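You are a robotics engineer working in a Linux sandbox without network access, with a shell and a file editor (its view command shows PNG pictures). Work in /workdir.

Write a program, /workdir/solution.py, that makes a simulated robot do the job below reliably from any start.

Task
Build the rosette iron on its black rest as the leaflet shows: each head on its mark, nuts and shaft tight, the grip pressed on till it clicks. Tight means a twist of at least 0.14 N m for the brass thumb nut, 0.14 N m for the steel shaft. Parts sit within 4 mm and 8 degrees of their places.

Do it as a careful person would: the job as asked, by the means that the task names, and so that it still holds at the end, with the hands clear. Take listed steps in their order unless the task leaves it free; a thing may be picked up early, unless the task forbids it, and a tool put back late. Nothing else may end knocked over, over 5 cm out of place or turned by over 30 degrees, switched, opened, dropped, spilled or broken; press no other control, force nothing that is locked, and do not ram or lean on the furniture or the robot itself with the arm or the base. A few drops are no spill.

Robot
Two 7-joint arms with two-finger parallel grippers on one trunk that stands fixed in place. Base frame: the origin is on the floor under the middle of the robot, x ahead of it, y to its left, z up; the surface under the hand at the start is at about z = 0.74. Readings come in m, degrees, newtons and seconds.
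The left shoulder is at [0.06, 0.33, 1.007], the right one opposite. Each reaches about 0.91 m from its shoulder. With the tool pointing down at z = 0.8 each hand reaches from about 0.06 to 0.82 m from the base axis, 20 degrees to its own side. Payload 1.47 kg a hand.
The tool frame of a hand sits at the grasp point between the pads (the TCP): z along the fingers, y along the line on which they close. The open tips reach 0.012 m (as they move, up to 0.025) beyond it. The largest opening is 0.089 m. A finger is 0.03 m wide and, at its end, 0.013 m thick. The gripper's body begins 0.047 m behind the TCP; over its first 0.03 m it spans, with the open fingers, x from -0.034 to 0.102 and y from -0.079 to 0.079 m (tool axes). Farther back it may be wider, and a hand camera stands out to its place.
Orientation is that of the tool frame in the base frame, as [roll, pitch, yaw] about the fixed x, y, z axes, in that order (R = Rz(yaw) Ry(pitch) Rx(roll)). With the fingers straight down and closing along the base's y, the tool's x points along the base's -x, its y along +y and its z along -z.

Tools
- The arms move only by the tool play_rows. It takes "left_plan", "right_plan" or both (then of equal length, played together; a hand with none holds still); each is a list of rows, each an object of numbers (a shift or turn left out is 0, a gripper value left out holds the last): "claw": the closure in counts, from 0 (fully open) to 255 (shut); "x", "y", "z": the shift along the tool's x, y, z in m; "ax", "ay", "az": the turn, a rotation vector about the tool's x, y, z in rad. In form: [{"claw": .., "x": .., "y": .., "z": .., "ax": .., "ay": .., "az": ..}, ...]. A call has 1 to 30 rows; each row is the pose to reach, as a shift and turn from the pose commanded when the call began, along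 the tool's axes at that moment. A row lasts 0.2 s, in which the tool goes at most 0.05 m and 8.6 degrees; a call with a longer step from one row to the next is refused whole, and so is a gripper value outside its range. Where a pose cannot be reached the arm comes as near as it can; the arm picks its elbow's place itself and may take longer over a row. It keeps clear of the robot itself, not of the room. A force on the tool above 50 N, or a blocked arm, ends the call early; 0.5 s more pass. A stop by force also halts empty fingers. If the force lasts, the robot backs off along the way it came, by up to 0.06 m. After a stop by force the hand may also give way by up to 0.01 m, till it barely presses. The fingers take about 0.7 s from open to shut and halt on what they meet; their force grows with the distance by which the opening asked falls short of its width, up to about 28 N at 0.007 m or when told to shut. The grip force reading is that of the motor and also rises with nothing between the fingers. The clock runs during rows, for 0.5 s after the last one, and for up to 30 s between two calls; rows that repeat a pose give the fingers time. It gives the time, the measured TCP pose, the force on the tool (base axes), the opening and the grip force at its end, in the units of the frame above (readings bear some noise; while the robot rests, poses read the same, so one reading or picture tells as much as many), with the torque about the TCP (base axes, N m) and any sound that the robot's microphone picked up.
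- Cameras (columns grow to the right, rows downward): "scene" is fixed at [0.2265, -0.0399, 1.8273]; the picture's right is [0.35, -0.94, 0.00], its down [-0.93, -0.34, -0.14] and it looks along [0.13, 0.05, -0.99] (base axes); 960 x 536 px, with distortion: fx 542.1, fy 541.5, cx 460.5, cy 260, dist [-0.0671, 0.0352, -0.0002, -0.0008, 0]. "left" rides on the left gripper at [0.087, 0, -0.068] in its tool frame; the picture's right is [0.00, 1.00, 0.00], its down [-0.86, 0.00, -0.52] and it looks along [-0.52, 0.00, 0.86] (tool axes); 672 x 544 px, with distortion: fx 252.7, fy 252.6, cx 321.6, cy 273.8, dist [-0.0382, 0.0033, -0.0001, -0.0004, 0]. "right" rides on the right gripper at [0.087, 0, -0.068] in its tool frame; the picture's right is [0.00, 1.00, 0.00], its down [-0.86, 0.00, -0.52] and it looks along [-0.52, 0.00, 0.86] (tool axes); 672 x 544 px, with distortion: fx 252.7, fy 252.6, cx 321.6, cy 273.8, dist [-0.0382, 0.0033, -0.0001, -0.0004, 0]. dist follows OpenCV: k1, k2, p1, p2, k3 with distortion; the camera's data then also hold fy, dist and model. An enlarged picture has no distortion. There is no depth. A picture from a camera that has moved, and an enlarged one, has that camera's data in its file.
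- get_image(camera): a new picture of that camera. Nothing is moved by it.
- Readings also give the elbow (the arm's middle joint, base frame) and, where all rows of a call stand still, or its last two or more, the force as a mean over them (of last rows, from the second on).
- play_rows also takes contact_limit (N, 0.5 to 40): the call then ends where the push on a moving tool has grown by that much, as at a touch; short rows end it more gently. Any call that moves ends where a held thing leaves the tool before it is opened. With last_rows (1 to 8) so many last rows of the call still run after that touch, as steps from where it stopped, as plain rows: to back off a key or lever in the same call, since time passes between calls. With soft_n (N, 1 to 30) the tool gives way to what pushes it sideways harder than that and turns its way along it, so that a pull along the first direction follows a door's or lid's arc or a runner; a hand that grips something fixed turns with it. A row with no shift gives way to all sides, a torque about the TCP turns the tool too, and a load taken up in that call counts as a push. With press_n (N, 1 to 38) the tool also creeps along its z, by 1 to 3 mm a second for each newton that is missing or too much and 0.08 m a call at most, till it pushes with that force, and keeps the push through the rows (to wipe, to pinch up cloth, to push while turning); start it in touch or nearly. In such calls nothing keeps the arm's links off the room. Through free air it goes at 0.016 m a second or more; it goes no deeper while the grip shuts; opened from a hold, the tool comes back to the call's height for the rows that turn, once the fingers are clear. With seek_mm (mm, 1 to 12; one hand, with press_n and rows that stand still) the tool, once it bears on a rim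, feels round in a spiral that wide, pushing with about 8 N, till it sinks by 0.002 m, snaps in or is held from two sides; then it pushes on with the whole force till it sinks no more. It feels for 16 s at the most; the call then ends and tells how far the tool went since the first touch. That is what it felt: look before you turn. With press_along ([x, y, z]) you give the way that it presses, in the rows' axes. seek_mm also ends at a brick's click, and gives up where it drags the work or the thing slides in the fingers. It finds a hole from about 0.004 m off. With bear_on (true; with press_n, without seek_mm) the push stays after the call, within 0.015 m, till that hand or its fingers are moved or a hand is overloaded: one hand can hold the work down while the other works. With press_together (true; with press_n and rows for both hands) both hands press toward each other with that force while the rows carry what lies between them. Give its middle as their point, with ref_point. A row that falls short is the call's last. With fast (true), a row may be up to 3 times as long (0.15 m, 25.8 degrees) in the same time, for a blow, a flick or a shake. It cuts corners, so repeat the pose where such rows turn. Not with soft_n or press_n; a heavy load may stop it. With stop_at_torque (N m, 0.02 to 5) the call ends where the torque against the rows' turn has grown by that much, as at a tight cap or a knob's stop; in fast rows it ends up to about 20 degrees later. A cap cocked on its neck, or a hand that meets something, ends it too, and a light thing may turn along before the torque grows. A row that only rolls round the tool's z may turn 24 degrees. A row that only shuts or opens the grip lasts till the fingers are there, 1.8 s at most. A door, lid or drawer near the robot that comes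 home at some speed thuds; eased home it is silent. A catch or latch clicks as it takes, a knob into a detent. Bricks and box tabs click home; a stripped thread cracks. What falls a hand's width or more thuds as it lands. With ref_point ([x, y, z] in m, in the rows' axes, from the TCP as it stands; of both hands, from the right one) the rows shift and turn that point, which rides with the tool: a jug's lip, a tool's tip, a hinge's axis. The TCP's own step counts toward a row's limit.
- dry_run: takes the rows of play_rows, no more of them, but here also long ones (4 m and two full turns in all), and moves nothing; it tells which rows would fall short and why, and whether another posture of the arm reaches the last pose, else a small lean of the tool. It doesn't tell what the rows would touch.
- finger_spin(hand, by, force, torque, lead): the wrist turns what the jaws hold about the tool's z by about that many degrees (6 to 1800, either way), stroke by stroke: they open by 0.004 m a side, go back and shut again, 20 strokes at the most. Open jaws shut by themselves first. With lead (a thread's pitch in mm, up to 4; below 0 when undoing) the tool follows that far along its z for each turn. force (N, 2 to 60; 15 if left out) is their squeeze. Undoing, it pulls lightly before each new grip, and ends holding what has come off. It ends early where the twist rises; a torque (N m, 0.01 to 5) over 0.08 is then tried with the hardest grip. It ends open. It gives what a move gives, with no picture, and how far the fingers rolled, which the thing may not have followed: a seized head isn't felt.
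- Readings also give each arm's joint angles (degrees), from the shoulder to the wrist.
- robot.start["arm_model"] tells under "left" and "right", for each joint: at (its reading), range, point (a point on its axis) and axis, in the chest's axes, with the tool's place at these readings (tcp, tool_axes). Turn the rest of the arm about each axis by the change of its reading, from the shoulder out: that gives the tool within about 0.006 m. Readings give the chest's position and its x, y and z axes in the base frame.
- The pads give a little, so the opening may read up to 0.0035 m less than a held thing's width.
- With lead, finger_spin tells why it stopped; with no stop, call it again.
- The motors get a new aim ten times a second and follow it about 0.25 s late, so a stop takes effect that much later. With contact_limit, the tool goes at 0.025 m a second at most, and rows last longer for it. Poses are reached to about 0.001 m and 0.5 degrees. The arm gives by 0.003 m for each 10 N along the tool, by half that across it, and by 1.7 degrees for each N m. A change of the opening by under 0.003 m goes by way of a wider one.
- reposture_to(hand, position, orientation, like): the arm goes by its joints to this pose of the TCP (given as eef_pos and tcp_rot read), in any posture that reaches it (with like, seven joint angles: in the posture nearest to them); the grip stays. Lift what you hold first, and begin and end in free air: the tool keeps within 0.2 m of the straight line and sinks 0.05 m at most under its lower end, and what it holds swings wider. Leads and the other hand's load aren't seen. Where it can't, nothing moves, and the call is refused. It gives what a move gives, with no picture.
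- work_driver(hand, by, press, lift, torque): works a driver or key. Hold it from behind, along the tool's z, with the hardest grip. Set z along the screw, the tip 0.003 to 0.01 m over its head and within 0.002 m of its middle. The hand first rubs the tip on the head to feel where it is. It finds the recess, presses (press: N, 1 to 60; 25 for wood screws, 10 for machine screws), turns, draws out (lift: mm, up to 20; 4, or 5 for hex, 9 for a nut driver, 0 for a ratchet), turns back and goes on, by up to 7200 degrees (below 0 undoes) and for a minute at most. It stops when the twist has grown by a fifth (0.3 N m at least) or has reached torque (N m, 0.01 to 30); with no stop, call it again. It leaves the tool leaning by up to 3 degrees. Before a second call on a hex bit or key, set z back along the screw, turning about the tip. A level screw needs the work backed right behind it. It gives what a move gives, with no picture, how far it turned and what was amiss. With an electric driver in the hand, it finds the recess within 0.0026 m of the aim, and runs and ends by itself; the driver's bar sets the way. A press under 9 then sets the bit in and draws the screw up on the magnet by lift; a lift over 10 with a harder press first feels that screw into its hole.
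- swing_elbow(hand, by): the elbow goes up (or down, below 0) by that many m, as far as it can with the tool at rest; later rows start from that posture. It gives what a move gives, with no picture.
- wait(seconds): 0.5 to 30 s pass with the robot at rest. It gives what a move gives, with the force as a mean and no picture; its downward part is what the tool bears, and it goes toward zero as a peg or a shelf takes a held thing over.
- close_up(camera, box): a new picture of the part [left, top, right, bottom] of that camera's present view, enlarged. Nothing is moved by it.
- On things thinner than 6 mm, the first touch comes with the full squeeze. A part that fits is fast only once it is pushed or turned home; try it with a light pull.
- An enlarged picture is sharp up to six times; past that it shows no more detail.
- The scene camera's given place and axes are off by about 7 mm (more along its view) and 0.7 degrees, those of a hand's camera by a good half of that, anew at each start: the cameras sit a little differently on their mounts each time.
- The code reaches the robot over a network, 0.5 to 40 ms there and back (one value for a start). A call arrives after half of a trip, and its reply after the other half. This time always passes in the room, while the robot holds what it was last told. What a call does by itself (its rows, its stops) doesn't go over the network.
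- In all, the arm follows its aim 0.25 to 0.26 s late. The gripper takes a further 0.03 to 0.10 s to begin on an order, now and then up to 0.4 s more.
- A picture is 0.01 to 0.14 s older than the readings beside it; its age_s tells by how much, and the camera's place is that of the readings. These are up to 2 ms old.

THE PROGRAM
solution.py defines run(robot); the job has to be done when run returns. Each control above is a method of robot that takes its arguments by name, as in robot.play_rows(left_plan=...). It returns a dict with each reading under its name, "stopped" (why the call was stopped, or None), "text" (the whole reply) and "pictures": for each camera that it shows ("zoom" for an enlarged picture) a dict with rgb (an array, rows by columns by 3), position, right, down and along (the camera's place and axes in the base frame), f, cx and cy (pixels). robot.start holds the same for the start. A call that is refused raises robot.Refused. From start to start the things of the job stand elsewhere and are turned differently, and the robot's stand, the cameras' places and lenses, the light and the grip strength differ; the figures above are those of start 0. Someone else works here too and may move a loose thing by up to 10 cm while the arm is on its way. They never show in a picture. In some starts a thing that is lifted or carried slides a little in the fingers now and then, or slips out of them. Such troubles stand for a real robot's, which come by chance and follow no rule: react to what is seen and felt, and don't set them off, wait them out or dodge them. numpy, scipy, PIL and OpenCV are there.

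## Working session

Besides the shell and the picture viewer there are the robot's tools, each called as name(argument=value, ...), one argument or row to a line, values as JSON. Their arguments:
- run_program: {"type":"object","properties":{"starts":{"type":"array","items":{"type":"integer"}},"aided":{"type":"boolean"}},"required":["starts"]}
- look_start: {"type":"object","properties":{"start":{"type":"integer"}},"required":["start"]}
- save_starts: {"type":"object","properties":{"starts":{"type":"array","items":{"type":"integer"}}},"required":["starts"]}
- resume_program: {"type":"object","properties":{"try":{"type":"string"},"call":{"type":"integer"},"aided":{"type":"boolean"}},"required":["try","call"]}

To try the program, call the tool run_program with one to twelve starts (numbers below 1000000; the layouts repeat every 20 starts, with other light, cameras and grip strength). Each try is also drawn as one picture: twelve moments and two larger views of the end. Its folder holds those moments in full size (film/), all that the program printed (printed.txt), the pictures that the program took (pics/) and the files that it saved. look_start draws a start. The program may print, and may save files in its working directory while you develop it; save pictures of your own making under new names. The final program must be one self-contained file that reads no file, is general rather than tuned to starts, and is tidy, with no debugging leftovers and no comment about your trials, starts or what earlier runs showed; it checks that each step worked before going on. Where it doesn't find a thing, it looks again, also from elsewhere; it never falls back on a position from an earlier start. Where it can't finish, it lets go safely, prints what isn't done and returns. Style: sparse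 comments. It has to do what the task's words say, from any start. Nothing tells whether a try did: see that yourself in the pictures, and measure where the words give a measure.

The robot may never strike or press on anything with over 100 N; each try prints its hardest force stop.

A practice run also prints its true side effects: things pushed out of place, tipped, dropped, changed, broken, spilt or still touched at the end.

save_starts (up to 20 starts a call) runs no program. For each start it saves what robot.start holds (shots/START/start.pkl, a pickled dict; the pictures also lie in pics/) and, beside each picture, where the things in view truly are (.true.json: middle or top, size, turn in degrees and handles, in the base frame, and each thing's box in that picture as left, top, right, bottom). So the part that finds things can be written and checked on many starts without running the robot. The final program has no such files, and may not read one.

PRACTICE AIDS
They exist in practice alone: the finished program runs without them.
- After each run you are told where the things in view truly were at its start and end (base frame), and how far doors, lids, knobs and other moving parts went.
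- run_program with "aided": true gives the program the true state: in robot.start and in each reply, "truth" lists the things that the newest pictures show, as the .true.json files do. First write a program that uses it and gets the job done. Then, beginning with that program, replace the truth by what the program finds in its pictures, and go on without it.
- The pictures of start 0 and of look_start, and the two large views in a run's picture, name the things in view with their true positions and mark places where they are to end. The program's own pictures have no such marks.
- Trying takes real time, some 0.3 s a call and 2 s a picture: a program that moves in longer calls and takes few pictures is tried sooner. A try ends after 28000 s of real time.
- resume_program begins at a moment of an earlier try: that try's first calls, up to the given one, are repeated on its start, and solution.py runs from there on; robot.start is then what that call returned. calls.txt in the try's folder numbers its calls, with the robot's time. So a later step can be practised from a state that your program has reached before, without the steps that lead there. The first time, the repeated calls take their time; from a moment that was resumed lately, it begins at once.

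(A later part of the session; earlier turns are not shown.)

```bash
cd /workdir; cat src/b_vision.py src/c_find.py
```

```text
# ---------------------------------------------------------------- pictures

def finger_tip(gap):
    """How far the finger tips reach beyond the TCP at this opening."""
    return 0.0245 - 0.0125 * (gap / 0.089) ** 2


def inside_hand(points, gap, margin=0.0):
    """Which points, in the tool's axes, lie in the fingers, their links or the gripper's body."""
    x, y, z = np.abs(points[..., 0]) - margin, np.abs(points[..., 1]), points[..., 2] - margin
    back = finger_tip(gap) - z
    outer = gap / 2 + margin + np.where(back < 0.014, 0.009, 0.016) + 1.2 * np.maximum(back - 0.036, 0)
    finger = (back > 0) & (x < 0.016 + 0.006 * (back > 0.036)) & (y > gap / 2 - margin) & (y < outer)
    return finger | ((z < -0.046) & (x < 0.04) & (y < 0.09))


class View:
    def __init__(self, picture, mount=np.zeros(6), gain=1.0, tool=None, gap=0.089):
        self.picture, self.tool, self.gap = picture, tool, gap
        self.f, self.centre = picture['f'], np.array([picture['cx'], picture['cy']])
        self.size = np.array(picture['rgb'].shape[1::-1])
        self.gain = gain
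        self.cache = {}
        self.remount(mount)

    def remount(self, mount):
        self.eye = camera_pose(self.picture) * Pose(mount[:3], turn(mount[3:]))

    @property
    def rgb(self):
        return self.picture['rgb'] * np.float32(self.gain)

    def project(self, points):
        local = self.eye.into(points)
        return local[..., :2] / np.maximum(local[..., 2:], 1e-3) * self.f + self.centre

    def on_plane(self, pixels, z):
        pixels = np.asarray(pixels, float)
        rays = np.concatenate([(pixels - self.centre) / self.f, np.ones(pixels.shape[:-1] + (1,))], -1) @ self.eye.R.T
        return self.eye.p + rays * ((z - self.eye.p[2]) / np.minimum(rays[..., 2:], -0.05))

    def sees(self, points):
        pixels = self.project(points)
        seen = ((pixels > 3) & (pixels < self.size - 4)).all(-1)
        if self.tool is not None:
            local, eye = self.tool.into(points), self.tool.into(self.eye.p)
            for x in (0.016, 0.008, 0.0, -0.008, -0.016, 0.021, 0.039):
                share = ((x - eye[0]) / np.minimum(local[..., 0] - eye[0], -1e-6))[..., None]
                seen &= (share[..., 0] > 1) | ~inside_hand(eye + share * (local - eye), self.gap, 0.3 * MM)
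        return seen

    def sample(self, image, points):
        pixels = self.project(points).astype(np.float32)
        return cv2.remap(image, pixels[..., 0], pixels[..., 1], cv2.INTER_LINEAR)

    def edge_field(self):
        if 'edges' not in self.cache:
            self.cache['edges'] = edge_field(self.rgb, max(0.8, self.f / 1000))
        return self.cache['edges']


def camera_pose(picture):
    u, _, v = np.linalg.svd(np.c_[picture['right'], picture['down'], picture['along']])
    return Pose(picture['position'], u @ v)


def greyness(rgb):
    return rgb[..., 2] - 0.55 * np.maximum(rgb[..., 0], rgb[..., 1])


def edge_field(rgb, blur):
    """Per pixel: strength and doubled direction of the colour edge, and the way toward bare steel."""
    rgb = cv2.GaussianBlur(rgb, (0, 0), blur)
    gx, gy = (cv2.Sobel(rgb, cv2.CV_32F, k, 1 - k, scale=blur / 8) for k in (1, 0))
    xx, yy, xy = (cv2.transform(a * b, np.ones((1, 3))) for a, b in ((gx, gx), (gy, gy), (gx, gy)))
    power = xx + yy
    crest = power / (cv2.dilate(power, np.ones((3, 3)), iterations=int(round(blur + 0.3))) + 1e-3)
    scale = crest / (power + 30)
    grey = greyness(rgb)
    return np.dstack([(xx - yy) * scale, 2 * xy * scale] + [cv2.Sobel(grey, cv2.CV_32F, k, 1 - k) for k in (1, 0)])


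def edge_profiles(view, shape, pose, offsets):
    """How edge-like the picture is at each offset across each visible edge point of the shape."""
    points, normals, grey = shape.contour(pose.into(view.eye.p))
    points, normals = pose.out(points), normals @ pose.R.T
    seen = view.sees(points)
    points, normals, grey = points[seen], normals[seen], grey[seen, None]
    if not len(points):
        return points, normals, np.zeros((0, len(offsets)))
    field = view.sample(view.edge_field(), points[:, None] + offsets[:, None] * normals[:, None])
    nx, ny = unit(normals @ view.eye.R[:, :2]).T[..., None]
    support = np.maximum(field[..., 0] * (nx * nx - ny * ny) + field[..., 1] * 2 * nx * ny, 0) ** 2
    wrong_way = field[..., 2] * nx + field[..., 3] * ny > 0
    return points, normals, support * (1 - 0.85 * grey * wrong_way)


def match(view, shape, pose):
    """The share of the shape's edges that the picture shows."""
    pixel = np.linalg.norm(pose.p - view.eye.p) / view.f
    support = edge_profiles(view, shape, pose, np.linspace(-1, 1, 5) * max(0.3 * MM, 0.6 * pixel))[2]
    return support.max(1).sum() / max(len(support), 40)


def fit(views, shape, guess, spread, axes=np.eye(3), start=None, blurs=(1.6, 1.0, 0.6, 0.35, 0.22)):
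    """Pulls the shape onto the edges; spread is the doubt about guess, in mm and degrees along axes."""
    frame = np.kron(np.eye(2), axes)
    prior = frame @ np.diag((np.array(spread) * np.repeat([MM, DEG], 3)) ** -2.0) @ frame.T
    pose = start or guess
    for blur in np.array(blurs) * MM:
        offsets = np.linspace(-3.5, 3.5, 29) * blur
        points, normals, support = map(np.vstack, zip(*(edge_profiles(v, shape, pose, offsets) for v in views)))
        slopes = np.c_[normals, np.cross(points - pose.p, normals)]
        drift = np.r_[pose.p - guess.p, turn_of(pose.R @ guess.R.T)]
        step = np.zeros(6)
        for _ in range(8):
            pull = support * np.exp(-0.5 * ((offsets - (slopes @ step)[:, None]) / blur) ** 2)
            total = pull.sum(1)
            weighted = slopes.T * (total / (total + 0.5) / (2 * blur) ** 2)
            target = pull @ offsets / np.maximum(total, 1e-9)
            step = np.linalg.solve(weighted @ slopes + prior, weighted @ target - prior @ drift)
        pose = Pose(pose.p + step[:3], turn(step[3:]) @ pose.R)
    return pose, min(match(v, shape, pose) for v in views)


def best_fit(views, shape, starts, spread, axes=np.eye(3), guess=None, keep=3):
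    rough = [fit(views, shape, guess or s, spread, axes, s, (1.2, 0.7, 0.45)) + (s,) for s in starts]
    rough.sort(key=lambda r: -r[1])
    fine = [fit(views, shape, guess or s, spread, axes, pose, (0.5, 0.35, 0.22, 0.22)) for pose, _, s in rough[:keep]]
    return max(fine, key=lambda r: r[1])


def lattice(axes, *reaches, step=MM):
    """Shifts along the columns of axes, each up to its reach in mm."""
    ticks = [np.arange(-round(r * MM / step), round(r * MM / step) + 1) * step for r in reaches]
    return np.stack(np.meshgrid(*ticks), -1).reshape(-1, 3) @ axes.T


def scan(views, shape, poses, shifts, count=3):
    """The few shifted poses whose edges are best seen."""
    scores = np.zeros((len(poses), len(shifts)))
    for view in views:
        sigma = 0.5 * MM * view.f / np.linalg.norm(poses[0].p - view.eye.p)
        field = cv2.GaussianBlur(view.edge_field()[..., :2], (0, 0), sigma)
        for row, pose in zip(scores, poses):
            points, normals, _ = shape.contour(pose.into(view.eye.p))
            points, normals = pose.out(points), normals @ pose.R.T
            seen = view.sees(points)
            if seen.any():
                nx, ny = unit(normals[seen] @ view.eye.R[:, :2]).T
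                found = view.sample(field, shifts[:, None] + points[seen])
                row += (found[..., 0] @ (nx * nx - ny * ny) + found[..., 1] @ (2 * nx * ny)) / max(seen.sum(), 40)
    picked = []
    for _ in range(count):
        i, j = np.unravel_index(scores.argmax(), scores.shape)
        picked.append(Pose(poses[i].p + shifts[j], poses[i].R))
        scores[i, np.linalg.norm(shifts - shifts[j], axis=1) < 2.2 * MM] = -9
    return picked


# ---------------------------------------------------------------- finding things

class Grid:
    """A level raster over the bench; rows run along y, columns along x."""

    def __init__(self, low, high, step):
        self.low, self.step = np.array(low[:2], float), step
        self.shape = tuple(np.maximum(np.ceil((np.array(high[:2]) - self.low) / step), 1).astype(int)[::-1])

    def points(self, z):
        rows, columns = np.indices(self.shape)
        return np.dstack([self.place(np.dstack([columns, rows])), np.full(self.shape, z)])

    def place(self, cells):
        return self.low + np.asarray(cells) * self.step

    def cell(self, places):
        return (np.asarray(places)[..., :2] - self.low) / self.step

    def read(self, image, places):
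        cells = np.clip(np.round(self.cell(places)).astype(int), 0, np.array(self.shape[::-1]) - 1)
        return image[cells[..., 1], cells[..., 0]]

    def draw(self, view, z):
        """The view as seen from straight above at height z, and where it is valid."""
        points = self.points(z)
        seen = cv2.resize(view.sees(points[1::3, 1::3]).astype(np.uint8), self.shape[::-1])
        return view.sample(view.rgb, points), cv2.erode(seen, np.ones((5, 5))) > 0


def footprint(view, low, high, step):
    corners = view.on_plane(np.array([[0, 0], [0, 1], [1, 0], [1, 1]]) * view.size, BENCH)[:, :2]
    low, high = np.maximum(corners.min(0), low), np.minimum(corners.max(0), high)
    return Grid(low, np.maximum(high, low + 0.15), step)


def disc(size):
    return cv2.getStructuringElement(cv2.MORPH_ELLIPSE, (int(size) | 1,) * 2)


def tidy(mask, opening, closing):
    mask = cv2.morphologyEx(mask.astype(np.uint8), cv2.MORPH_OPEN, disc(opening))
    return cv2.morphologyEx(mask, cv2.MORPH_CLOSE, disc(closing))


def blobs(mask, grid):
    """(centre, area in mm², outline) of each patch."""
    found = []
    for line in cv2.findContours(mask, cv2.RETR_EXTERNAL, cv2.CHAIN_APPROX_NONE)[0]:
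        m = cv2.moments(line)
        if m['m00'] > 4:
            centre = grid.place([m['m10'] / m['m00'], m['m01'] / m['m00']])
            found.append((centre, m['m00'] * (grid.step / MM) ** 2, grid.place(line[:, 0])))
    return found


def wood_balance(rgb):
    """Channel gains that give the bench its usual tone."""
    r, g, b = rgb[::3, ::3].reshape(-1, 3).T + 1.0
    wood = (r > 60) & (r < 250) & (g < 0.96 * r) & (g > 0.68 * r) & (b < 0.83 * g) & (b > 0.48 * g)
    if wood.mean() < 0.03:
        return np.ones(3)
    return np.array([1, 0.82 / np.median(g[wood] / r[wood]), 0.56 / np.median(b[wood] / r[wood])])


def colours(rgb):
    hue, sat, val = cv2.split(cv2.cvtColor(cv2.GaussianBlur(rgb, (0, 0), 0.7), cv2.COLOR_RGB2HSV))
    wood = (hue > 30) & (hue < 41) & (sat > 0.22) & (sat < 0.68) & (val > 45)
    if wood.mean() > 0.05:
        hue = hue + 35.5 - np.median(hue[wood])
    hue = wrap(hue)
    return {
        'wood': wood,
        'green': (hue > 105) & (hue < 175) & (sat > 0.12) & (val > 25),
        'blue': (hue < -120) & (hue > -165) & (sat > 0.3) & (val > 35),
        'white': (sat < np.where((hue > 105) & (hue < 175), 0.1, 0.21)) & (val > 75),
        'red': (np.abs(hue - 5) < 14) & (sat > 0.5) & (val > 60),
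        'brass': (hue > 39.3) & (hue < 62) & (val > 55) & ((sat > 0.72) | ((hue > 40.5) & (sat > 0.3) & (val > 190))),
        'orange': (hue > 8) & (val > 55) & (((hue < 33.3) & (sat > 0.68)) | ((hue < 28) & (sat > 0.2) & (val > 170))),
    }


def find_rest(view):
    """The rest's pose, from four red marks on the corners of a square, or None."""
    z = BENCH + 8.7 * MM
    grid = footprint(view, [0.1, -0.6], [0.9, 0.6], 1.5 * MM)
    rgb, seen = grid.draw(view, z)
    marks = np.array([c for c, area, _ in blobs(tidy(colours(rgb)['red'] & seen, 1, 5), grid) if 450 < area < 2400])
    for a in marks:
        for b in marks:
            middle, half = (a + b) / 2, (a - b) / 2
            others = middle + np.outer([1, -1], [-half[1], half[0]])
            if abs(np.hypot(*half) - 56.6 * MM) < 4 * MM and distances(marks, others).min(0).max() < 7 * MM:
                yaw = np.arctan2(half[1], half[0]) / DEG + 45
                starts = [upright([*middle, z], yaw + quarter) for quarter in (0, 90, 180, 270)]
                pose, score = best_fit([view], MARKS, starts, (5, 5, 8, 1, 1, 2), keep=1)
                return upright([*view.on_plane(view.project(pose.p), z)], pose.yaw) if score > 0.45 else None
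    return None


def calibrate(views):
    """The camera's true seat on the hand and the rest's pose, from views of the marks at several turns."""
    corners = np.array([seat.p for seat in SEATS.values()])
    sightings = []
    for view in views:
        rest = find_rest(view)
        if rest is not None:
            pose = fit([view], MARKS, rest, (9, 9, 9, 2, 2, 3))[0]
            sightings.append((view, view.project(pose.out(corners)), rest))
    if len(sightings) < 4:
        raise Trouble('the marks were not seen well enough to set the camera')

    def errors(x):
        found, places = [], upright(x[6:9], x[9]).out(corners)
        for view, pixels, _ in sightings:
            view.remount(x[:6])
            found.append((view.on_plane(pixels, x[8]) - places)[:, :2].ravel() / (0.1 * MM))
        return np.concatenate(found + [x[:3] / (8 * MM), x[3:6] / DEG])

    rest = sightings[0][2]
    x = least_squares(errors, np.r_[np.zeros(6), rest.p, rest.yaw], x_scale=[MM] * 9 + [1]).x
    x = least_squares(errors, x, x_scale=[MM] * 9 + [1], loss='soft_l1', f_scale=2).x
    return x[:6], upright(x[6:9], x[9]), np.sqrt(np.mean(errors(x)[:-6] ** 2)) * 0.1 * MM


class Search:
    """Looks for loose parts in one view, within a box on the bench."""

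    # colour, (height, radius) of the discs that show it, least share
    DISCS = {'nut': ('brass', [(8, 10)], 0.22), 'guard': ('orange', [(9, 26)], 0.6),
             'grip': ('orange', [(20, 9), (42, 12), (66, 13), (78, 9)], 0.6),
             'shaft': ('glint', [(17, 12), (59, 7), (105, 4)], 0.12)}

    def __init__(self, view, low, high):
        self.view, self.grid = view, footprint(view, low, high, 2 * MM)
        self.tones = {name: mask.astype(np.float32) for name, mask in colours(view.rgb).items()}
        width = max(5, 9 * MM * view.f / (view.eye.p[2] - BENCH))
        glint = cv2.morphologyEx(greyness(view.rgb), cv2.MORPH_TOPHAT, np.ones((int(width),) * 2))
        self.tones['glint'] = np.clip(glint / 25 - 0.4, 0, 1)
        self.seen = view.sees(self.grid.points(BENCH + 4 * MM))
        self.ground = self.tone('wood', 0) + self.tone('green', 0) > 0.5
        self.paper = np.zeros(self.grid.shape, np.uint8)
        white = tidy(tidy(self.tone('white', 0) > 0.5, 1, 3), 19, 31)
        for line in cv2.findContours(white, cv2.RETR_EXTERNAL, cv2.CHAIN_APPROX_SIMPLE)[0]:
            cv2.fillConvexPoly(self.paper, cv2.convexHull(line), 1)
        self.open = self.seen & (cv2.dilate(self.paper, disc(7)) == 0)
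        self.spectra = {}

    def tone(self, name, z):
        return self.view.sample(self.tones[name], self.grid.points(BENCH + 4 * MM + z))

    def peaks(self, score, least, radius, count):
        rows, columns = np.nonzero((score >= cv2.dilate(score, disc(9))) & (score > least) & self.open)
        found = []
        for k in np.argsort(-score[rows, columns]):
            place = self.grid.place([columns[k], rows[k]])
            ring = circle(radius + 10 * MM, place)
            seen = self.grid.read(self.seen, ring)
            if seen.mean() > 0.4 and self.grid.read(self.ground, ring)[seen].mean() > 0.25:
                if all(np.hypot(*(place - other)) > 12 * MM for other, _ in found):
                    found.append((place, (rows[k], columns[k])))
            if len(found) == count:
                break
        return found

    def spectrum(self, z):
        if z not in self.spectra:
            fine = Grid(self.grid.low, self.grid.place(self.grid.shape[::-1]), MM)
            rgb, seen = fine.draw(self.view, BENCH + 5 * MM + z)
            field = cv2.GaussianBlur(edge_field(rgb, 0.7)[..., :2] * seen[..., None], (0, 0), 1.1)[::2, ::2]
            size = [cv2.getOptimalDFTSize(n + 34) for n in self.grid.shape]
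            self.spectra[z] = cv2.dft(np.pad(field, [(0, a - b) for a, b in zip(size + [2], field.shape)]))
        return self.spectra[z]

    def by_outline(self, kind, count):
        shape = SHAPES[kind]
        edges = shape.edges[shape.edges[:, 2] == shape.edges[0, 2]]
        spectrum = self.spectrum(edges[0, 2])
        yaws = np.arange(0, shape.period, 3 if kind == 'cross' else 6)
        maps = []
        for yaw in yaws:
            spots = upright([0, 0, 0], yaw).out(edges[:, :3])[:, :2] / self.grid.step
            doubled = -polar(1, 2 * (np.arctan2(edges[:, 4], edges[:, 3]) + yaw * DEG)) / len(edges)
            pattern = np.zeros_like(spectrum)
            for corner in np.ndindex(2, 2):
                cells = np.floor(spots).astype(int) + corner
                np.add.at(pattern, (cells[:, 1], cells[:, 0]), doubled * (1 - np.abs(spots - cells)).prod(1)[:, None])
            likeness = cv2.idft(cv2.mulSpectrums(spectrum, cv2.dft(pattern), 0, conjB=True), flags=cv2.DFT_SCALE)
            maps.append(likeness[:self.grid.shape[0], :self.grid.shape[1], 0])
        which = np.argmax(maps, 0)
        return [upright([*place, BENCH + 5 * MM], yaws[which[cell]])
                for place, cell in self.peaks(np.max(maps, 0), 0.12, shape.reach, count)]

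    def by_colour(self, kind, count):
        tone, discs, least = self.DISCS[kind]
        shares = []
        for z, r in discs:
            layer = self.tone(tone, z * MM)
            shares.append(cv2.filter2D(layer, -1, disc(r) / disc(r).sum()))
        share = np.maximum(np.prod(shares, 0), 0) ** (1 / len(discs))
        return [upright([*place, BENCH + 4 * MM]) for place, _ in self.peaks(share, least, SHAPES[kind].reach, count)]

    def guesses(self, kind, count=2):
        return self.by_colour(kind, count) if kind in self.DISCS else self.by_outline(kind, count)
```

```bash
cd /workdir; cat src/d_arm.py src/e_bench.py
```

```text
# ---------------------------------------------------------------- the arms

def split_turn(R):
    """A tool's orientation as its yaw and its lean away from straight down (a level rotation vector)."""
    axis = np.cross(-UP, R[:, 2])
    lean = unit(axis) * np.arctan2(np.linalg.norm(axis), -R[2, 2])
    return Pose([0, 0, 0], turn(-lean) @ R).yaw, lean


def join_turn(yaw, lean):
    return turn(lean) @ pointing_down(UP, yaw).R


def claw_for(gap):
    return int(np.clip(round((1 - gap / 0.0888) * 255), 0, 255))


class Arm:
    def __init__(self, robot, hand):
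        self.robot, self.hand, self.side = robot, hand, 1 if hand == 'left' else -1
        self.reply = robot.start
        self.model = robot.start['arm_model'][hand]
        self.chest = Pose(robot.start['chest position'], np.array(robot.start['chest axes']).T)
        self.shoulder = self.chest.out(self.model['point'][0])
        self.lens = robot.start['pictures'][hand]
        self.camera = self.pose.inverse() * camera_pose(self.lens)
        self.mount, self.gain = np.zeros(6), wood_balance(self.lens['rgb'])
        self.aim, self.samples = self.pose, 1
        self.load = None

    def reading(self, name):
        return self.reply[f'{self.hand}_{name}']

    @property
    def pose(self):
        return Pose(self.reading('eef_pos'), Rotation.from_euler('xyz', self.reading('tcp_rot'), degrees=True).as_matrix())

    @property
    def gap(self):
        return self.reading('finger_gap')

    def bearing(self, p):
        return np.arctan2(p[1] - self.shoulder[1], p[0] - self.shoulder[0]) / DEG

    def twist(self, pose):
        """How far the wrist is wound from its middle at this pose."""
        return wrap(split_turn(pose.R)[0] - self.bearing(pose.p))

    def forward(self, angles):
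        pose, axes, points = self.chest, [], []
        for axis, point, at, angle in zip(self.model['axis'], self.model['point'], self.model['at'], angles):
            axes.append(pose.R @ axis)
            points.append(pose.out(point))
            R = turn(unit(np.array(axis)) * (angle - at) * DEG)
            pose = pose * Pose(point - R @ point, R)
        return pose * Pose(self.model['tcp'], np.array(self.model['tool_axes']).T), np.array(axes), np.array(points)

    def posture(self, goal):
        """Joint angles that reach goal with the elbow upright, or None."""
        angles = np.array([-self.side * self.bearing(goal.p), 15, 0, 100, 0, 65, self.side * self.twist(goal)])
        for _ in range(30):
            pose, axes, points = self.forward(angles)
            error = np.r_[goal.p - pose.p, 0.2 * turn_of(goal.R @ pose.R.T)]
            if np.linalg.norm(error) < MM:
                low, high = np.array(self.model['range']).T
                return angles if (angles > low + 4).all() and (angles < high - 4).all() and angles[3] > 27 else None
            slopes = np.c_[np.cross(axes, pose.p - points), 0.2 * axes].T * [1, 1, 0, 1, 1, 1, 1]
            angles += np.clip(slopes.T @ np.linalg.solve(slopes @ slopes.T + 1e-4 * np.eye(6), error) / DEG, -20, 20)
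        return None

    def spare_reach(self, p):
        """How much farther out than p the hand could go, pointing down."""
        rise = p[2] + 0.247 - self.shoulder[2]
        return 0.076 + np.sqrt(max(0.642 ** 2 - rise ** 2, 0)) - np.hypot(*(p - self.shoulder)[:2])

    def call(self, name, **arguments):
        self.reply = getattr(self.robot, name)(**arguments)
        return self.reply['stopped']

    def play(self, rows, **options):
        return self.call('play_rows', **{f'{self.hand}_plan': rows}, **options)

    def take_aim_from_readings(self):
        self.aim, self.samples = self.pose, 1

    def row(self, pose):
        step = self.aim.inverse() * pose
        return dict(zip(('x', 'y', 'z', 'ax', 'ay', 'az'), np.r_[step.p, turn_of(step.R)].tolist()))

    def between(self, a, b, step):
        """Poses from a to b, turning the way that the wrist can."""
        (_, lean_a), (_, lean_b) = split_turn(a.R), split_turn(b.R)
        yaw_a, yaw_b = (self.bearing(pose.p) + self.twist(pose) for pose in (a, b))
        swing = np.hypot(yaw_b - yaw_a, np.linalg.norm(lean_b - lean_a) / DEG)
        count = int(np.ceil(max(np.linalg.norm(b.p - a.p) / step, swing / 8.2, 1e-6)))
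        return [Pose(a.p + s * (b.p - a.p), join_turn(yaw_a + s * (yaw_b - yaw_a), lean_a + s * (lean_b - lean_a)))
                for s in np.arange(1, count + 1) / count]

    def move(self, *goals, step=0.04, gap=None, settle=2):
        """Through free air, by way of the goals."""
        poses = []
        for a, b in zip((self.aim,) + goals, goals):
            poses += self.between(a, b, step)
        poses += poses[-1:] * settle
        for part in np.array_split(poses, -(-len(poses) // 21)):
            rows = [self.row(pose) for pose in part]
            if gap is not None:
                rows[0]['claw'] = claw_for(gap)
            stopped = self.play(rows)
            self.aim = part[-1]
            if stopped or np.linalg.norm(self.pose.p - self.aim.p) > 8 * MM:
                self.take_aim_from_readings()
                raise Trouble(f'the {self.hand} arm did not get through: {stopped or "it fell short"}')
        if settle:
            self.samples = min(self.samples + 1, 8)
            off = self.aim.inverse() * self.pose
            self.aim = self.aim * Pose(off.p / self.samples, turn(turn_of(off.R) / self.samples))

    def reposture(self, goal):
        angles = self.posture(goal)
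        if angles is None:
            raise Trouble(f'the {self.hand} arm cannot reach {goal.p.round(2)}')
        stopped = self.call('reposture_to', hand=self.hand, position=goal.p.tolist(), like=angles.tolist(),
                            orientation=Rotation.from_matrix(goal.R).as_euler('xyz', degrees=True).tolist())
        self.aim, self.samples = goal, 8
        if stopped:
            self.take_aim_from_readings()
            raise Trouble(f'the {self.hand} arm was stopped: {stopped}')

    def straighten_elbow(self):
        angles = self.posture(self.aim)
        if angles is not None and np.abs(angles - self.reading('joint angles')).max() > 28:
            self.reposture(self.aim)
            self.move(self.aim, settle=1)

    def touch(self, goal, limit, step):
        """Straight toward goal till something is felt; tells whether it was."""
        start = self.aim
        poses = self.between(start, goal, step)
        for part in np.array_split(poses, -(-len(poses) // 30)):
            stopped = self.play([self.row(pose) for pose in part], contact_limit=limit)
            self.aim = part[-1]
            if stopped:
                way = unit(goal.p - start.p)
                self.aim = Pose(start.p + way * ((self.pose.p - start.p) @ way), self.aim.R)
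                if np.linalg.norm(self.aim.p - self.pose.p) > 2 * MM:
                    self.take_aim_from_readings()
                return True
        return False

    def press(self, force, rows=3, **options):
        stopped = self.play([{}] * rows, press_n=force, **options)
        self.take_aim_from_readings()
        return stopped

    def grip(self, gap=0.0):
        self.play([{'claw': claw_for(gap)}])

    def look(self, points):
        """An enlarged picture that takes in these points."""
        local = (self.pose * self.camera).into(points)
        ray = local[:, :2] / np.maximum(local[:, 2:], 0.02)
        square = np.minimum((ray ** 2).sum(1, keepdims=True), 3)
        ray = ray * (1 + self.lens['dist'][0] * square + self.lens['dist'][1] * square ** 2)
        size = np.array(self.lens['rgb'].shape[1::-1])
        pixels = np.clip(ray * self.lens['f'] + [self.lens['cx'], self.lens['cy']], 0, size)
        half = size / 2 * np.clip(((np.ptp(pixels, axis=0) + 16) / size).max(), 1 / 6, 1)
        middle = np.clip((pixels.min(0) + pixels.max(0)) / 2, half, size - half)
        box = np.round(np.r_[middle - half, middle + half]).astype(int).tolist()
        picture = self.robot.close_up(camera=self.hand, box=box)['pictures']['zoom']
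        return View(picture, self.mount, self.gain, camera_pose(picture) * self.camera.inverse(), self.gap)


# ---------------------------------------------------------------- what stands on the bench

class Thing:
    def __init__(self, kind, pose, score=1.0):
        self.kind, self.pose, self.score, self.shape = kind, pose, score, SHAPES[kind]
        self.blocked = []

    @property
    def middle(self):
        return self.pose.out([0, 0, self.shape.height / 2])

    def bounds(self, margin):
        cloud = self.pose.out(self.shape.cloud[::7])
        return np.vstack([cloud + margin * way for way in np.vstack([np.eye(3)[:2], -np.eye(3)[:2]])])

    def covers(self, place, margin):
        return distances(self.pose.out(self.shape.cloud[::3]), [place]).min() < margin


def hand_hull(gap):
    """Points on the underside of fingers, body, camera and wrist, in the tool's axes."""
    tip, inner = finger_tip(gap) / MM, gap / 2 / MM
    boxes = [(-15, 15, inner, inner + 9, tip), (-15, 15, inner, inner + 16, tip - 14),
             (-20, 20, inner, inner + 28, tip - 36), (-20, 20, inner, min(inner + 42, 82), tip - 48),
             (-38, 40, 0, 82, -45), (40, 114, 0, 30, -50), (-70, 70, 0, 70, -130), (-110, 110, 0, 110, -200)]
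    points = []
    for x0, x1, y0, y1, z in boxes:
        step = 4 if z > -100 else 20
        x, y = np.meshgrid(np.linspace(x0, x1, int((x1 - x0) / step) + 2), np.linspace(y0, y1, int((y1 - y0) / step) + 2))
        points += [np.c_[x.ravel(), side * y.ravel(), np.full(x.size, z)] for side in (-1, 1)]
    return np.vstack(points) * MM


class Bench:
    def __init__(self, rest):
        self.rest = rest
        self.low, self.high = rest.p[:2] + [-0.24, -0.55], rest.p[:2] + [0.42, 0.55]
        self.grid = Grid(self.low - 0.15, self.high + 0.15, 2 * MM)
        self.ground = {name: np.zeros(self.grid.shape, np.uint8) for name in ('wood', 'green', 'blue', 'paper')}
        self.fixed = np.full(self.grid.shape, BENCH, np.float32)
        self.loose, self.built = [], {}

    def note_ground(self, search):
        cells = search.grid.cell(self.grid.points(0)).astype(np.float32)
        for name, mask in self.ground.items():
            seen = search.paper if name == 'paper' else (search.tone(name, 0) > 0.5) & search.open
            mask |= cv2.remap(seen.astype(np.uint8), cells[..., 0], cells[..., 1], cv2.INTER_NEAREST)
        blue = tidy(self.ground['blue'], 3, 25)
        raised = 6.5 * tidy(self.ground['green'], 5, 9) + 9.0 * blue + 66.0 * cv2.erode(blue, disc(13))
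        self.fixed = (BENCH + np.maximum(raised * MM, self.leaflet())).astype(np.float32)

    def leaflet(self):
        """Heights of the leaflet, which leans back from a straight foot behind the rest."""
        places = self.grid.points(0)[..., :2]
        paper = (self.ground['paper'] > 0) & (places[..., 0] > self.rest.p[0] + 0.1)
        paper &= np.abs(places[..., 1] - self.rest.p[1]) < 0.42
        rows = np.nonzero(paper.any(1))[0]
        if len(rows) < 40:
            return 0
        front = self.grid.place(np.c_[paper[rows].argmax(1), rows])
        best = (0, None, None)
        for angle in np.arange(-30, 30.1, 0.5):
            depth = front @ polar(1, angle * DEG)
            near = np.abs(depth[::5, None] - depth) < 3 * MM
            inliers = near[near.sum(1).argmax()]
            best = max(best, (inliers.sum(), angle, front[inliers]), key=lambda b: b[0])
        back, along = polar(1, best[1] * DEG), polar(1, (best[1] + 90) * DEG)
        depth, span = places @ back - np.median(best[2] @ back) + 6 * MM, best[2] @ along
        within = (places @ along > span.min() - 8 * MM) & (places @ along < span.max() + 8 * MM)
        return np.clip(2.1 * depth, 0, 0.27) * within

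    def on_rest(self, place, margin=0.0):
        return np.abs(self.rest.into([*place[:2], BENCH])[:2]).max() < 0.08 + margin

    def heights(self, without=None):
        heights = self.fixed.copy()
        corners = self.rest.out(np.array([[1, 1, 0], [1, -1, 0], [-1, -1, 0], [-1, 1, 0]]) * 0.08)
        cv2.fillConvexPoly(heights, np.int32(np.round(self.grid.cell(corners))), BENCH + 13 * MM)
        for thing in self.loose + list(self.built.values()):
            if thing is not without:
                cloud = thing.pose.out(thing.shape.cloud)
                cells = np.clip(np.round(self.grid.cell(cloud)).astype(int), 0, np.array(self.grid.shape[::-1]) - 1)
                np.maximum.at(heights, (cells[:, 1], cells[:, 0]), cloud[:, 2])
        return heights

    def crowding(self, tools, gap, without=None):
        """A cost for each tool pose: 0 with room all round, over 100 where the hand would hit something."""
        heights, hull = self.heights(without), hand_hull(gap)
        costs = np.zeros(len(tools))
        for cells, weight in ((3, 100), (5, 30), (9, 10), (15, 4)):
            grown = cv2.dilate(heights, disc(cells))
            for k, tool in enumerate(tools):
                points = tool.out(hull)
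                hits = (self.grid.read(grown, points) > points[:, 2] - np.where(hull[:, 2] > 0.015, 0, 4 * MM)).sum()
                costs[k] += weight * (hits > 0) + 0.002 * weight * min(hits, 200)
        return costs

    def headroom(self, a, b, drop, radius):
        """The TCP height for going from a to b with something that hangs drop below it."""
        heights = cv2.dilate(self.heights(), np.ones((3, 3)))[::3, ::3]
        places = self.grid.points(0)[::3, ::3, :2] - a[:2]
        way = (b - a)[:2]
        share = np.clip(places @ way / max(way @ way, 1e-9), 0, 1)
        away = np.linalg.norm(places - share[..., None] * way, axis=2)
        low = max(heights[away < radius + 0.02].max(initial=0), BENCH + 0.092) + drop
        return max(low, heights[away < 0.125].max(initial=0) - 0.045) + 0.015

    def free_spot(self, near, radius, allowed):
        """The nearest level, empty place for a thing of this radius."""
        taken = (self.heights() > BENCH + 7 * MM).astype(np.uint8)
        room = cv2.distanceTransform(1 - taken, cv2.DIST_L2, 3) * self.grid.step
        places = self.grid.points(BENCH)
        cost = np.linalg.norm(places[..., :2] - near[:2], axis=2) + 3 * np.maximum(radius + 0.05 - room, 0)
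        wood, green = tidy(self.ground['wood'], 3, 5), tidy(self.ground['green'], 5, 3)
        size = disc(2 * (radius + 0.015) / self.grid.step)
        level = cv2.erode(wood & (1 - green), size) | cv2.erode(green, size)
        cost[(level == 0) | (room < radius + 0.015)] = np.inf
        for k in np.argsort(cost, axis=None)[:20000:10]:
            place = places.reshape(-1, 3)[k]
            if np.isfinite(cost.flat[k]) and allowed(place):
                return place + UP * 8 * MM * green.flat[k]
        raise Trouble('there is no free place to put it down')
```

View /workdir/start0/pics/000_scene.png

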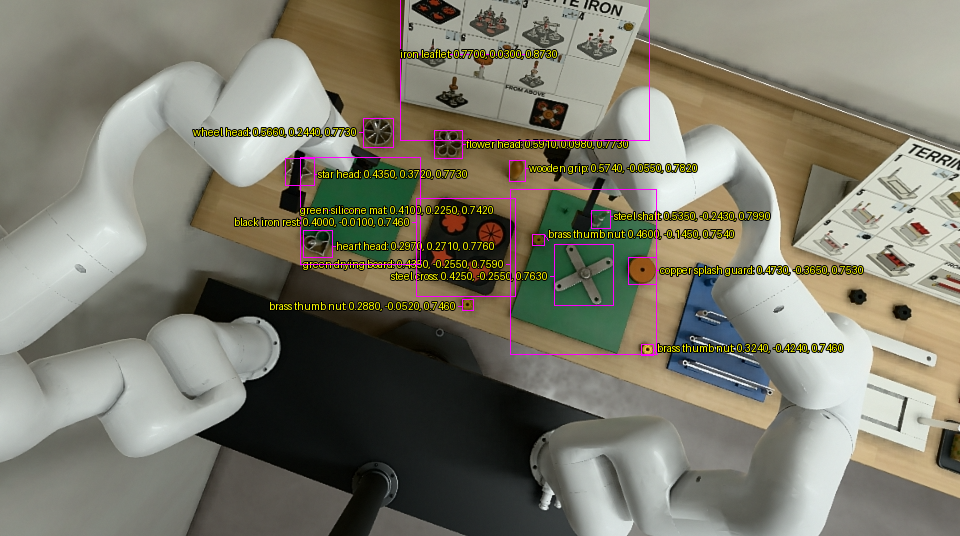

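```bash
cd /workdir; cat tools/dv.py tools/ld.py tools/lm.py tools/t_det.py tools/t_cal.py; cat exp/e8.py exp/e7.py; ls runs runs/010_start20 v | head -120
```

```text
import sys; sys.path.insert(0,'/workdir/tools')
from ld import *
import glob
for f in sorted(glob.glob('/workdir/src/[a-y]_*.py')): exec(compile(open(f).read(),f,'exec'))
def overlay(view,items,sc=1,crop=None):
    im=cv2.resize(view.picture['rgb'],None,fx=sc,fy=sc,interpolation=cv2.INTER_CUBIC).copy()
    for shape,pose in items:
        P,N,S=edge_profiles(view,shape,pose,np.linspace(-1,1,5)*0.3e-3)
        for uv,s in zip((view.project(P)+0.5)*sc-0.5,S.max(1) if len(P) else []):
            cv2.circle(im,tuple(np.round(uv*16).astype(int)),14,(0,255,255) if s>0.3 else (255,0,255),-1,cv2.LINE_AA,4)
    if crop:
        shape,pose=items[0]; u,v=(view.project(pose.out([0,0,shape.height/3]))*sc).astype(int); c=crop//2
        im=cv2.copyMakeBorder(im,c*2,c*2,c*2,c*2,0); u=int(np.clip(u,-c,672*sc+c-1)); v=int(np.clip(v,-c,544*sc+c-1)); im=im[v+c:v+3*c,u+c:u+3*c]
    return im
def kind_of(n):
    for k in list(HEADS)+['cross','nut','shaft','guard','grip']:
        if k in n: return k
import sys,pickle,cv2,numpy as np
sys.path.insert(0,'/workdir/tools')
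from lm import mont
np.set_printoptions(precision=3,suppress=True,linewidth=200)
def load(run):
    L=pickle.load(open(f'/workdir/runs/{run}/log.pkl','rb'))
    for l in L:
        if l['pic']['rgb'].ndim<3: l['pic']['rgb']=cv2.imdecode(l['pic']['rgb'],1)
    return L
import json
def truth0(n):
    T={}
    for c in ('scene','left','right'):
        j=json.load(open(f'/workdir/shots/{n%20}/pics/000_{c}.true.json'))
        j=j if isinstance(j,list) else [v for v in j.values() if isinstance(v,list)][0]
        for t in j: T[t['name'] if 'nut' not in t['name'] else 'nut%.2f%.2f'%tuple(t['centre'][:2])]=t
    return T
import sys,pickle,cv2,numpy as np
def mont(ims,out,cols,sc=1,labels=None):
    o=[]
    for k,im in enumerate(ims):
        im=cv2.resize(np.ascontiguousarray(im[...,::-1]),None,fx=sc,fy=sc,interpolation=cv2.INTER_AREA if sc<1 else cv2.INTER_CUBIC)
        if labels: cv2.putText(im,str(labels[k]),(3,14),0,0.5,(255,0,255),1)
        o.append(im)
    H=max(i.shape[0] for i in o);W=max(i.shape[1] for i in o)
    rows=(len(o)+cols-1)//cols
    M=np.zeros((rows*H,cols*W,3),np.uint8)
    for k,im in enumerate(o): M[k//cols*H:k//cols*H+im.shape[0],k%cols*W:k%cols*W+im.shape[1]]=im
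    cv2.imwrite(out,M)
import sys,time; sys.path.insert(0,'/workdir/tools')
from dv import *
CAL=pickle.load(open('/workdir/cal10.pkl','rb'))
from collections import defaultdict
good=defaultdict(list); bad=defaultdict(list); miss=[]; tt=defaultdict(float); ims=[]; fims=[]; fl=[]; gs=[]
def share(S,g): return float(S.grid.read(cv2.filter2D(S.tone('brass',0.008),-1,disc(10)/disc(10).sum()),g.p))
for r in (20,23,25,29,38,39):
    L=load(f'010_start{r}'); rest=CAL[r,'right'][2]
    for i,l in enumerate(L):
        if l['tag']!='survey': continue
        h=l['h']
        if (r,h) not in CAL: continue
        pass; m,gain,_=CAL.get((r,h),(np.zeros(6),wood_balance(l['pic']['rgb']),0))
        v=View(l['pic'],m,gain); t0=time.time(); S=Search(v,rest[:2]+[-0.22,-0.5],rest[:2]+[0.36,0.5]); tt['init']+=time.time()-t0
        items=[]
        for k in SHAPES:
            t0=time.time(); G=S.guesses(k,{'shaft':4,'nut':6,'grip':5}.get(k,2)); tt[k]+=time.time()-t0
            T=[t for t in l['truth'] if kind_of(t['name'])==k]; hit=set()
            for g in G:
                if np.abs(g.p-rest)[:2].max()<0.08: continue
                t0=time.time(); p,s=best_fit([v],SHAPES[k],scan([v],SHAPES[k],[g],lattice(np.eye(3),6,6,0),2),(6,6,3,5,5,6),keep=1); tt['fit']+=time.time()-t0
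                c=p.out([0,0,SHAPES[k].height/2])
                d=[np.linalg.norm(c[:2]-t['centre'][:2]) for t in T]
                if d and min(d)<0.009: good[k].append(round(float(s),2)); hit.add(int(np.argmin(d)))
                else:
                    bad[k].append(round(float(s),2))
                    if k=='nutx': u,w=v.project(g.p).astype(int); fims.append(cv2.copyMakeBorder(l['pic']['rgb'],90,90,90,90,0)[w+40:w+140,u+40:u+140]); fl.append('%.2f %.2f'%(s,share(S,g)))
                if k=='shaft' and d and min(d)<0.009 and s<0.3: fims.append(overlay(v,[(SHAPES[k],g),(SHAPES[k],p)],3,400)); fl.append(r)
                if k=='nut' and d and min(d)<0.009: gs.append(round(share(S,g),2))
            for j,t in enumerate(T):
                c=np.array(t['centre']); uv=v.project(c)
                if j not in hit and (uv>45).all() and (uv<v.size-45).all():
                    miss.append((r,i,k,t['tilt'])); u,w=uv.astype(int); ims.append(cv2.copyMakeBorder(l['pic']['rgb'],90,90,90,90,0)[w:w+180,u:u+180])
for k in SHAPES: print(k,'good',sorted(good[k]),'\n    bad',sorted(bad[k])[::-1][:10],len(bad[k]))
print(miss); print({k:round(x/48,2) for k,x in tt.items()})
if ims: mont(ims,'/workdir/v/a.png',6,1.5,miss)

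print(sorted(gs)[:15]); fims and mont(fims,'/workdir/v/b.png',4,1,fl)import sys,time; sys.path.insert(0,'/workdir/tools')
from dv import *
CAL={}; ims=[]
for r in (20,23,25,29,38,39):
    L=load(f'010_start{r}')
    for h in ('right','left'):
        P=[l['pic'] for l in L if l['tag']=='rest' and l['h']==h]
        gain=wood_balance(np.vstack([l['pic']['rgb'] for l in L if l['tag']=='survey' and l['h']==h]))
        V=[View(p,gain=gain) for p in P]; t0=time.time()
        try: m,rest,rms=calibrate(V)
        except Trouble as e: print(r,h,e); continue
        print(r,h,gain.round(2),m[:3]*1e3,m[3:]/DEG,(rest.p*1e3).round(2),round(rest.yaw,2),'rms',round(rms*1e3,3),[round(float(match(v,MARKS,rest)),2) for v in V],round(time.time()-t0,1))
        CAL[r,h]=(m,gain,rest.p)
        if r==29: ims.append(overlay(V[0],[(MARKS,rest)],2,800))
mont(ims,'/workdir/v/a.png',2)
pickle.dump(CAL,open('/workdir/cal10.pkl','wb'))

def fk(model, q):
    pose = Pose([0, 0, 0]); axes = []; points = []
    for axis, point, at, angle in zip(model['axis'], model['point'], model['at'], q):
        axes.append(pose.R @ axis); points.append(pose.out(point))
        R = turn(unit(np.array(axis)) * (angle - at) * DEG)
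        pose = pose * Pose(point - R @ point, R)
    return pose * Pose(model['tcp'], np.array(model['tool_axes']).T), np.array(axes), np.array(points)
def ik(model, goal, q):
    q = np.array(q, float)
    for _ in range(40):
        pose, axes, points = fk(model, q)
        e = np.r_[goal.p - pose.p, 0.2*turn_of(goal.R @ pose.R.T)]
        J = np.c_[np.cross(axes, pose.p - points), 0.2*axes].T; J[:, 2] = 0
        q += np.clip(J.T @ np.linalg.solve(J @ J.T + 1e-4 * np.eye(6), e) / DEG, -20, 20)
    return q
def run(robot):
    s = robot.start
    def show(r, h, tag):
        print(tag, r['t'], r[h+'_eef_pos'], r[h+'_tcp_rot'], r[h+'_joint angles'], r[h+'_elbow'], [x for x in r['text'].split('\n') if not x.startswith(('t:','left_','right_','chest','left joints','right joints','stops so'))])
    def rep(h, p, yaw, lean=0):
        g = pointing_down(p, yaw, lean)
        q = ik(s['arm_model'][h], Pose(g.p - s['chest position'], g.R), [0, 0, 0, 110, 0, 70, wrap(yaw) * (1 if h == 'left' else -1)])
        print('like', q.round(1))
        try:
            r = robot.reposture_to(hand=h, position=list(map(float, p)), orientation=Rotation.from_matrix(g.R).as_euler('xyz', degrees=True).tolist(), like=q.tolist())
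            show(r, h, 'rep')
        except robot.Refused as e: print('refused', e)
    show(s, 'left', 's'); show(s, 'right', 's')
    rep('left', [0.45, 0.28, 1.0], 0); rep('right', [0.45, -0.33, 1.0], 0)
    rep('right', [0.45, -0.33, 1.0], 10); rep('right', [0.45, -0.1, 0.95], 150); rep('right', [0.45, -0.1, 0.95], -90); rep('right', [0.3, -0.35, 0.95], 0); rep('right', [0.5, -0.1, 0.93], 0)
    def play(rows, **kw):
        return robot.play_rows(right_plan=rows, **kw)
    o = []
    for i in range(14):
        r = play([{'x': 0.0002}]); o.append(r['right_eef_pos'] + r['right_tcp_rot'])
    print(np.array(o))
    o = []
    for i in range(8):
        r = play([{'y': 0.0003, 'z': 0.0002, 'az': 0.003}]); o.append(r['right_eef_pos'] + r['right_tcp_rot'])
    print(np.array(o))
    o = []
    for i in range(6):
        r = play([{'x': 0.01, 'y': 0.007}, {'x': 0.0002}]); o.append(r['right_eef_pos'] + r['right_tcp_rot'])
    print(np.array(o))
    o = []
    for i in range(6):
        r = play([{'x': 0.0002, 'z': 0.003*(-1)**i}], contact_limit=5); o.append(r['right_eef_pos'] + r['right_tcp_rot'])
    print(np.array(o))
    show(play([{'y': 0.045*i} for i in range(1, 5)]), 'right', 'fast')
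    for i in range(3): show(robot.wait(seconds=0.5), 'right', 'wait')
    show(play([{'az': 0.41*i} for i in range(1, 7)]), 'right', 'spin')
    show(robot.wait(seconds=0.5), 'right', 'wait')
    show(play([{'az': -0.41*i} for i in range(1, 12)]), 'right', 'spin')
    show(robot.wait(seconds=0.5), 'right', 'wait')
def run(robot):
    b=B(robot); arms={h:A(b,h) for h in ('left','right')}; log=[]; truth={}
    def note(r):
        for t in r.get('truth',[]):
            key=t['name'] if 'nut' not in t['name'] else t['name']+str(np.round(np.array(t['centre'][:2])/0.02))
            truth[key]=t
    def shot(h,tag,P=None,k=2,box=None):
        if box is None:
            pic=b.cam(h); u,v=project(pic,np.array(P)); w,hh=336/k,272/k
            u=np.clip(u,w,672-w); v=np.clip(v,hh,544-hh); box=[int(u-w),int(v-hh),int(u+w),int(v+hh)]
        r=robot.close_up(camera=h,box=box); note(r); pic=dict(r['pictures']['zoom'])
        pic['rgb']=cv2.imencode('.png',pic['rgb'])[1]
        log.append(dict(tag=tag,h=h,pic=pic,truth=r.get('truth'),last={k:v for k,v in b.last.items() if k not in('pictures','truth')}))
    def tilted(a,p,yaw,tilt):
        R=Rdown(yaw,tilt); d=a.R.T@(p-a.p); w=Rot.from_matrix(a.R.T@R).as_rotvec()
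        n=int(max(1,np.ceil(np.linalg.norm(d)/0.045),np.ceil(np.degrees(np.linalg.norm(w))/8.3)))
        b.play(a.h,[dict(zip(['x','y','z','ax','ay','az'],map(float,np.r_[d,w]*i/n))) for i in list(range(1,n+1))+[n]])
        a.p,a.R,a.yaw=np.array(p),R,yaw
        e=extra(b.last)
        if e: print(a.h,p,yaw,e,b.last[a.h+'_elbow'])
    note(robot.start)
    if 'black iron rest' not in truth: note(robot.get_image(camera='right')); note(robot.get_image(camera='left'))
    rest=np.array(truth['black iron rest']['centre']) if 'black iron rest' in truth else np.array([0.45,(arms['left'].p[1]+arms['right'].p[1])/2,0.746])
    park={'left':[0.33,rest[1]+0.3,1.08],'right':[0.33,rest[1]-0.36,1.08]}
    tilted(arms['left'],park['left'],240,0)
    for h,sg in (('right',-1),('left',1)):
        a=arms[h]; y0=180+sg*60
        for dx,dy in ((-0.03,0.33),(0.17,0.33),(0.17,0.11),(-0.03,0.11)):
            p,R=over(rest+[dx,sg*dy,0],0.38,180+sg*180-sg*30,0,12)
            if abs(a.yaw-(180+sg*150))>100: tilted(a,(p+a.p)/2,180+sg*80,0)
            tilted(a,p,180+sg*150,12); shot(h,'survey',box=[156,20,492,292])
        if 'black iron rest' in truth: rest=np.array(truth['black iron rest']['centre'])
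        for yaw,lean,tilt,d in ((190,0,22,0.27),(170,28,-5,0.25),(100,12,10,0.25),(30,0,22,0.27),(30,28,-5,0.25)):
            p,R=over(rest,d,180+sg*yaw,lean,tilt); tilted(a,p,180+sg*yaw,tilt); shot(h,'rest',rest,1.9)
        for n,t in list(truth.items()):
            P=np.array(t['centre'])
            if not any(w in n for w in ('head','nut','cross','guard','shaft','grip')) or (P[1]-rest[1])*sg<0: continue
            z=0.92 if ('shaft' in n or 'grip' in n) else 0.895
            for yaw in ((40,120) if abs(a.yaw-180)<80 else (120,40)):
                tilted(a,np.r_[P[:2],z],180+sg*yaw,0); shot(h,t['name'],P,3 if 'cross' in n else 4)
                log[-1]['thing']=t
        tilted(a,park[h],180+sg*60,0)
    pickle.dump(log,open('log.pkl','wb'))
runs:
002_start2
003_start2
004_start2
005_start2
006_start2
007_start2
008_start2
009_start2
010_start20
010_start23
010_start25
010_start29
010_start38
010_start39
011_start38

runs/010_start20:
calls.txt
film
film.png
log.pkl
pics
printed.txt
solution.py

v:
a.png
b.png
c.png
sc0.png
sc1.png
sc2.png
sc3.png
sc4.png
```

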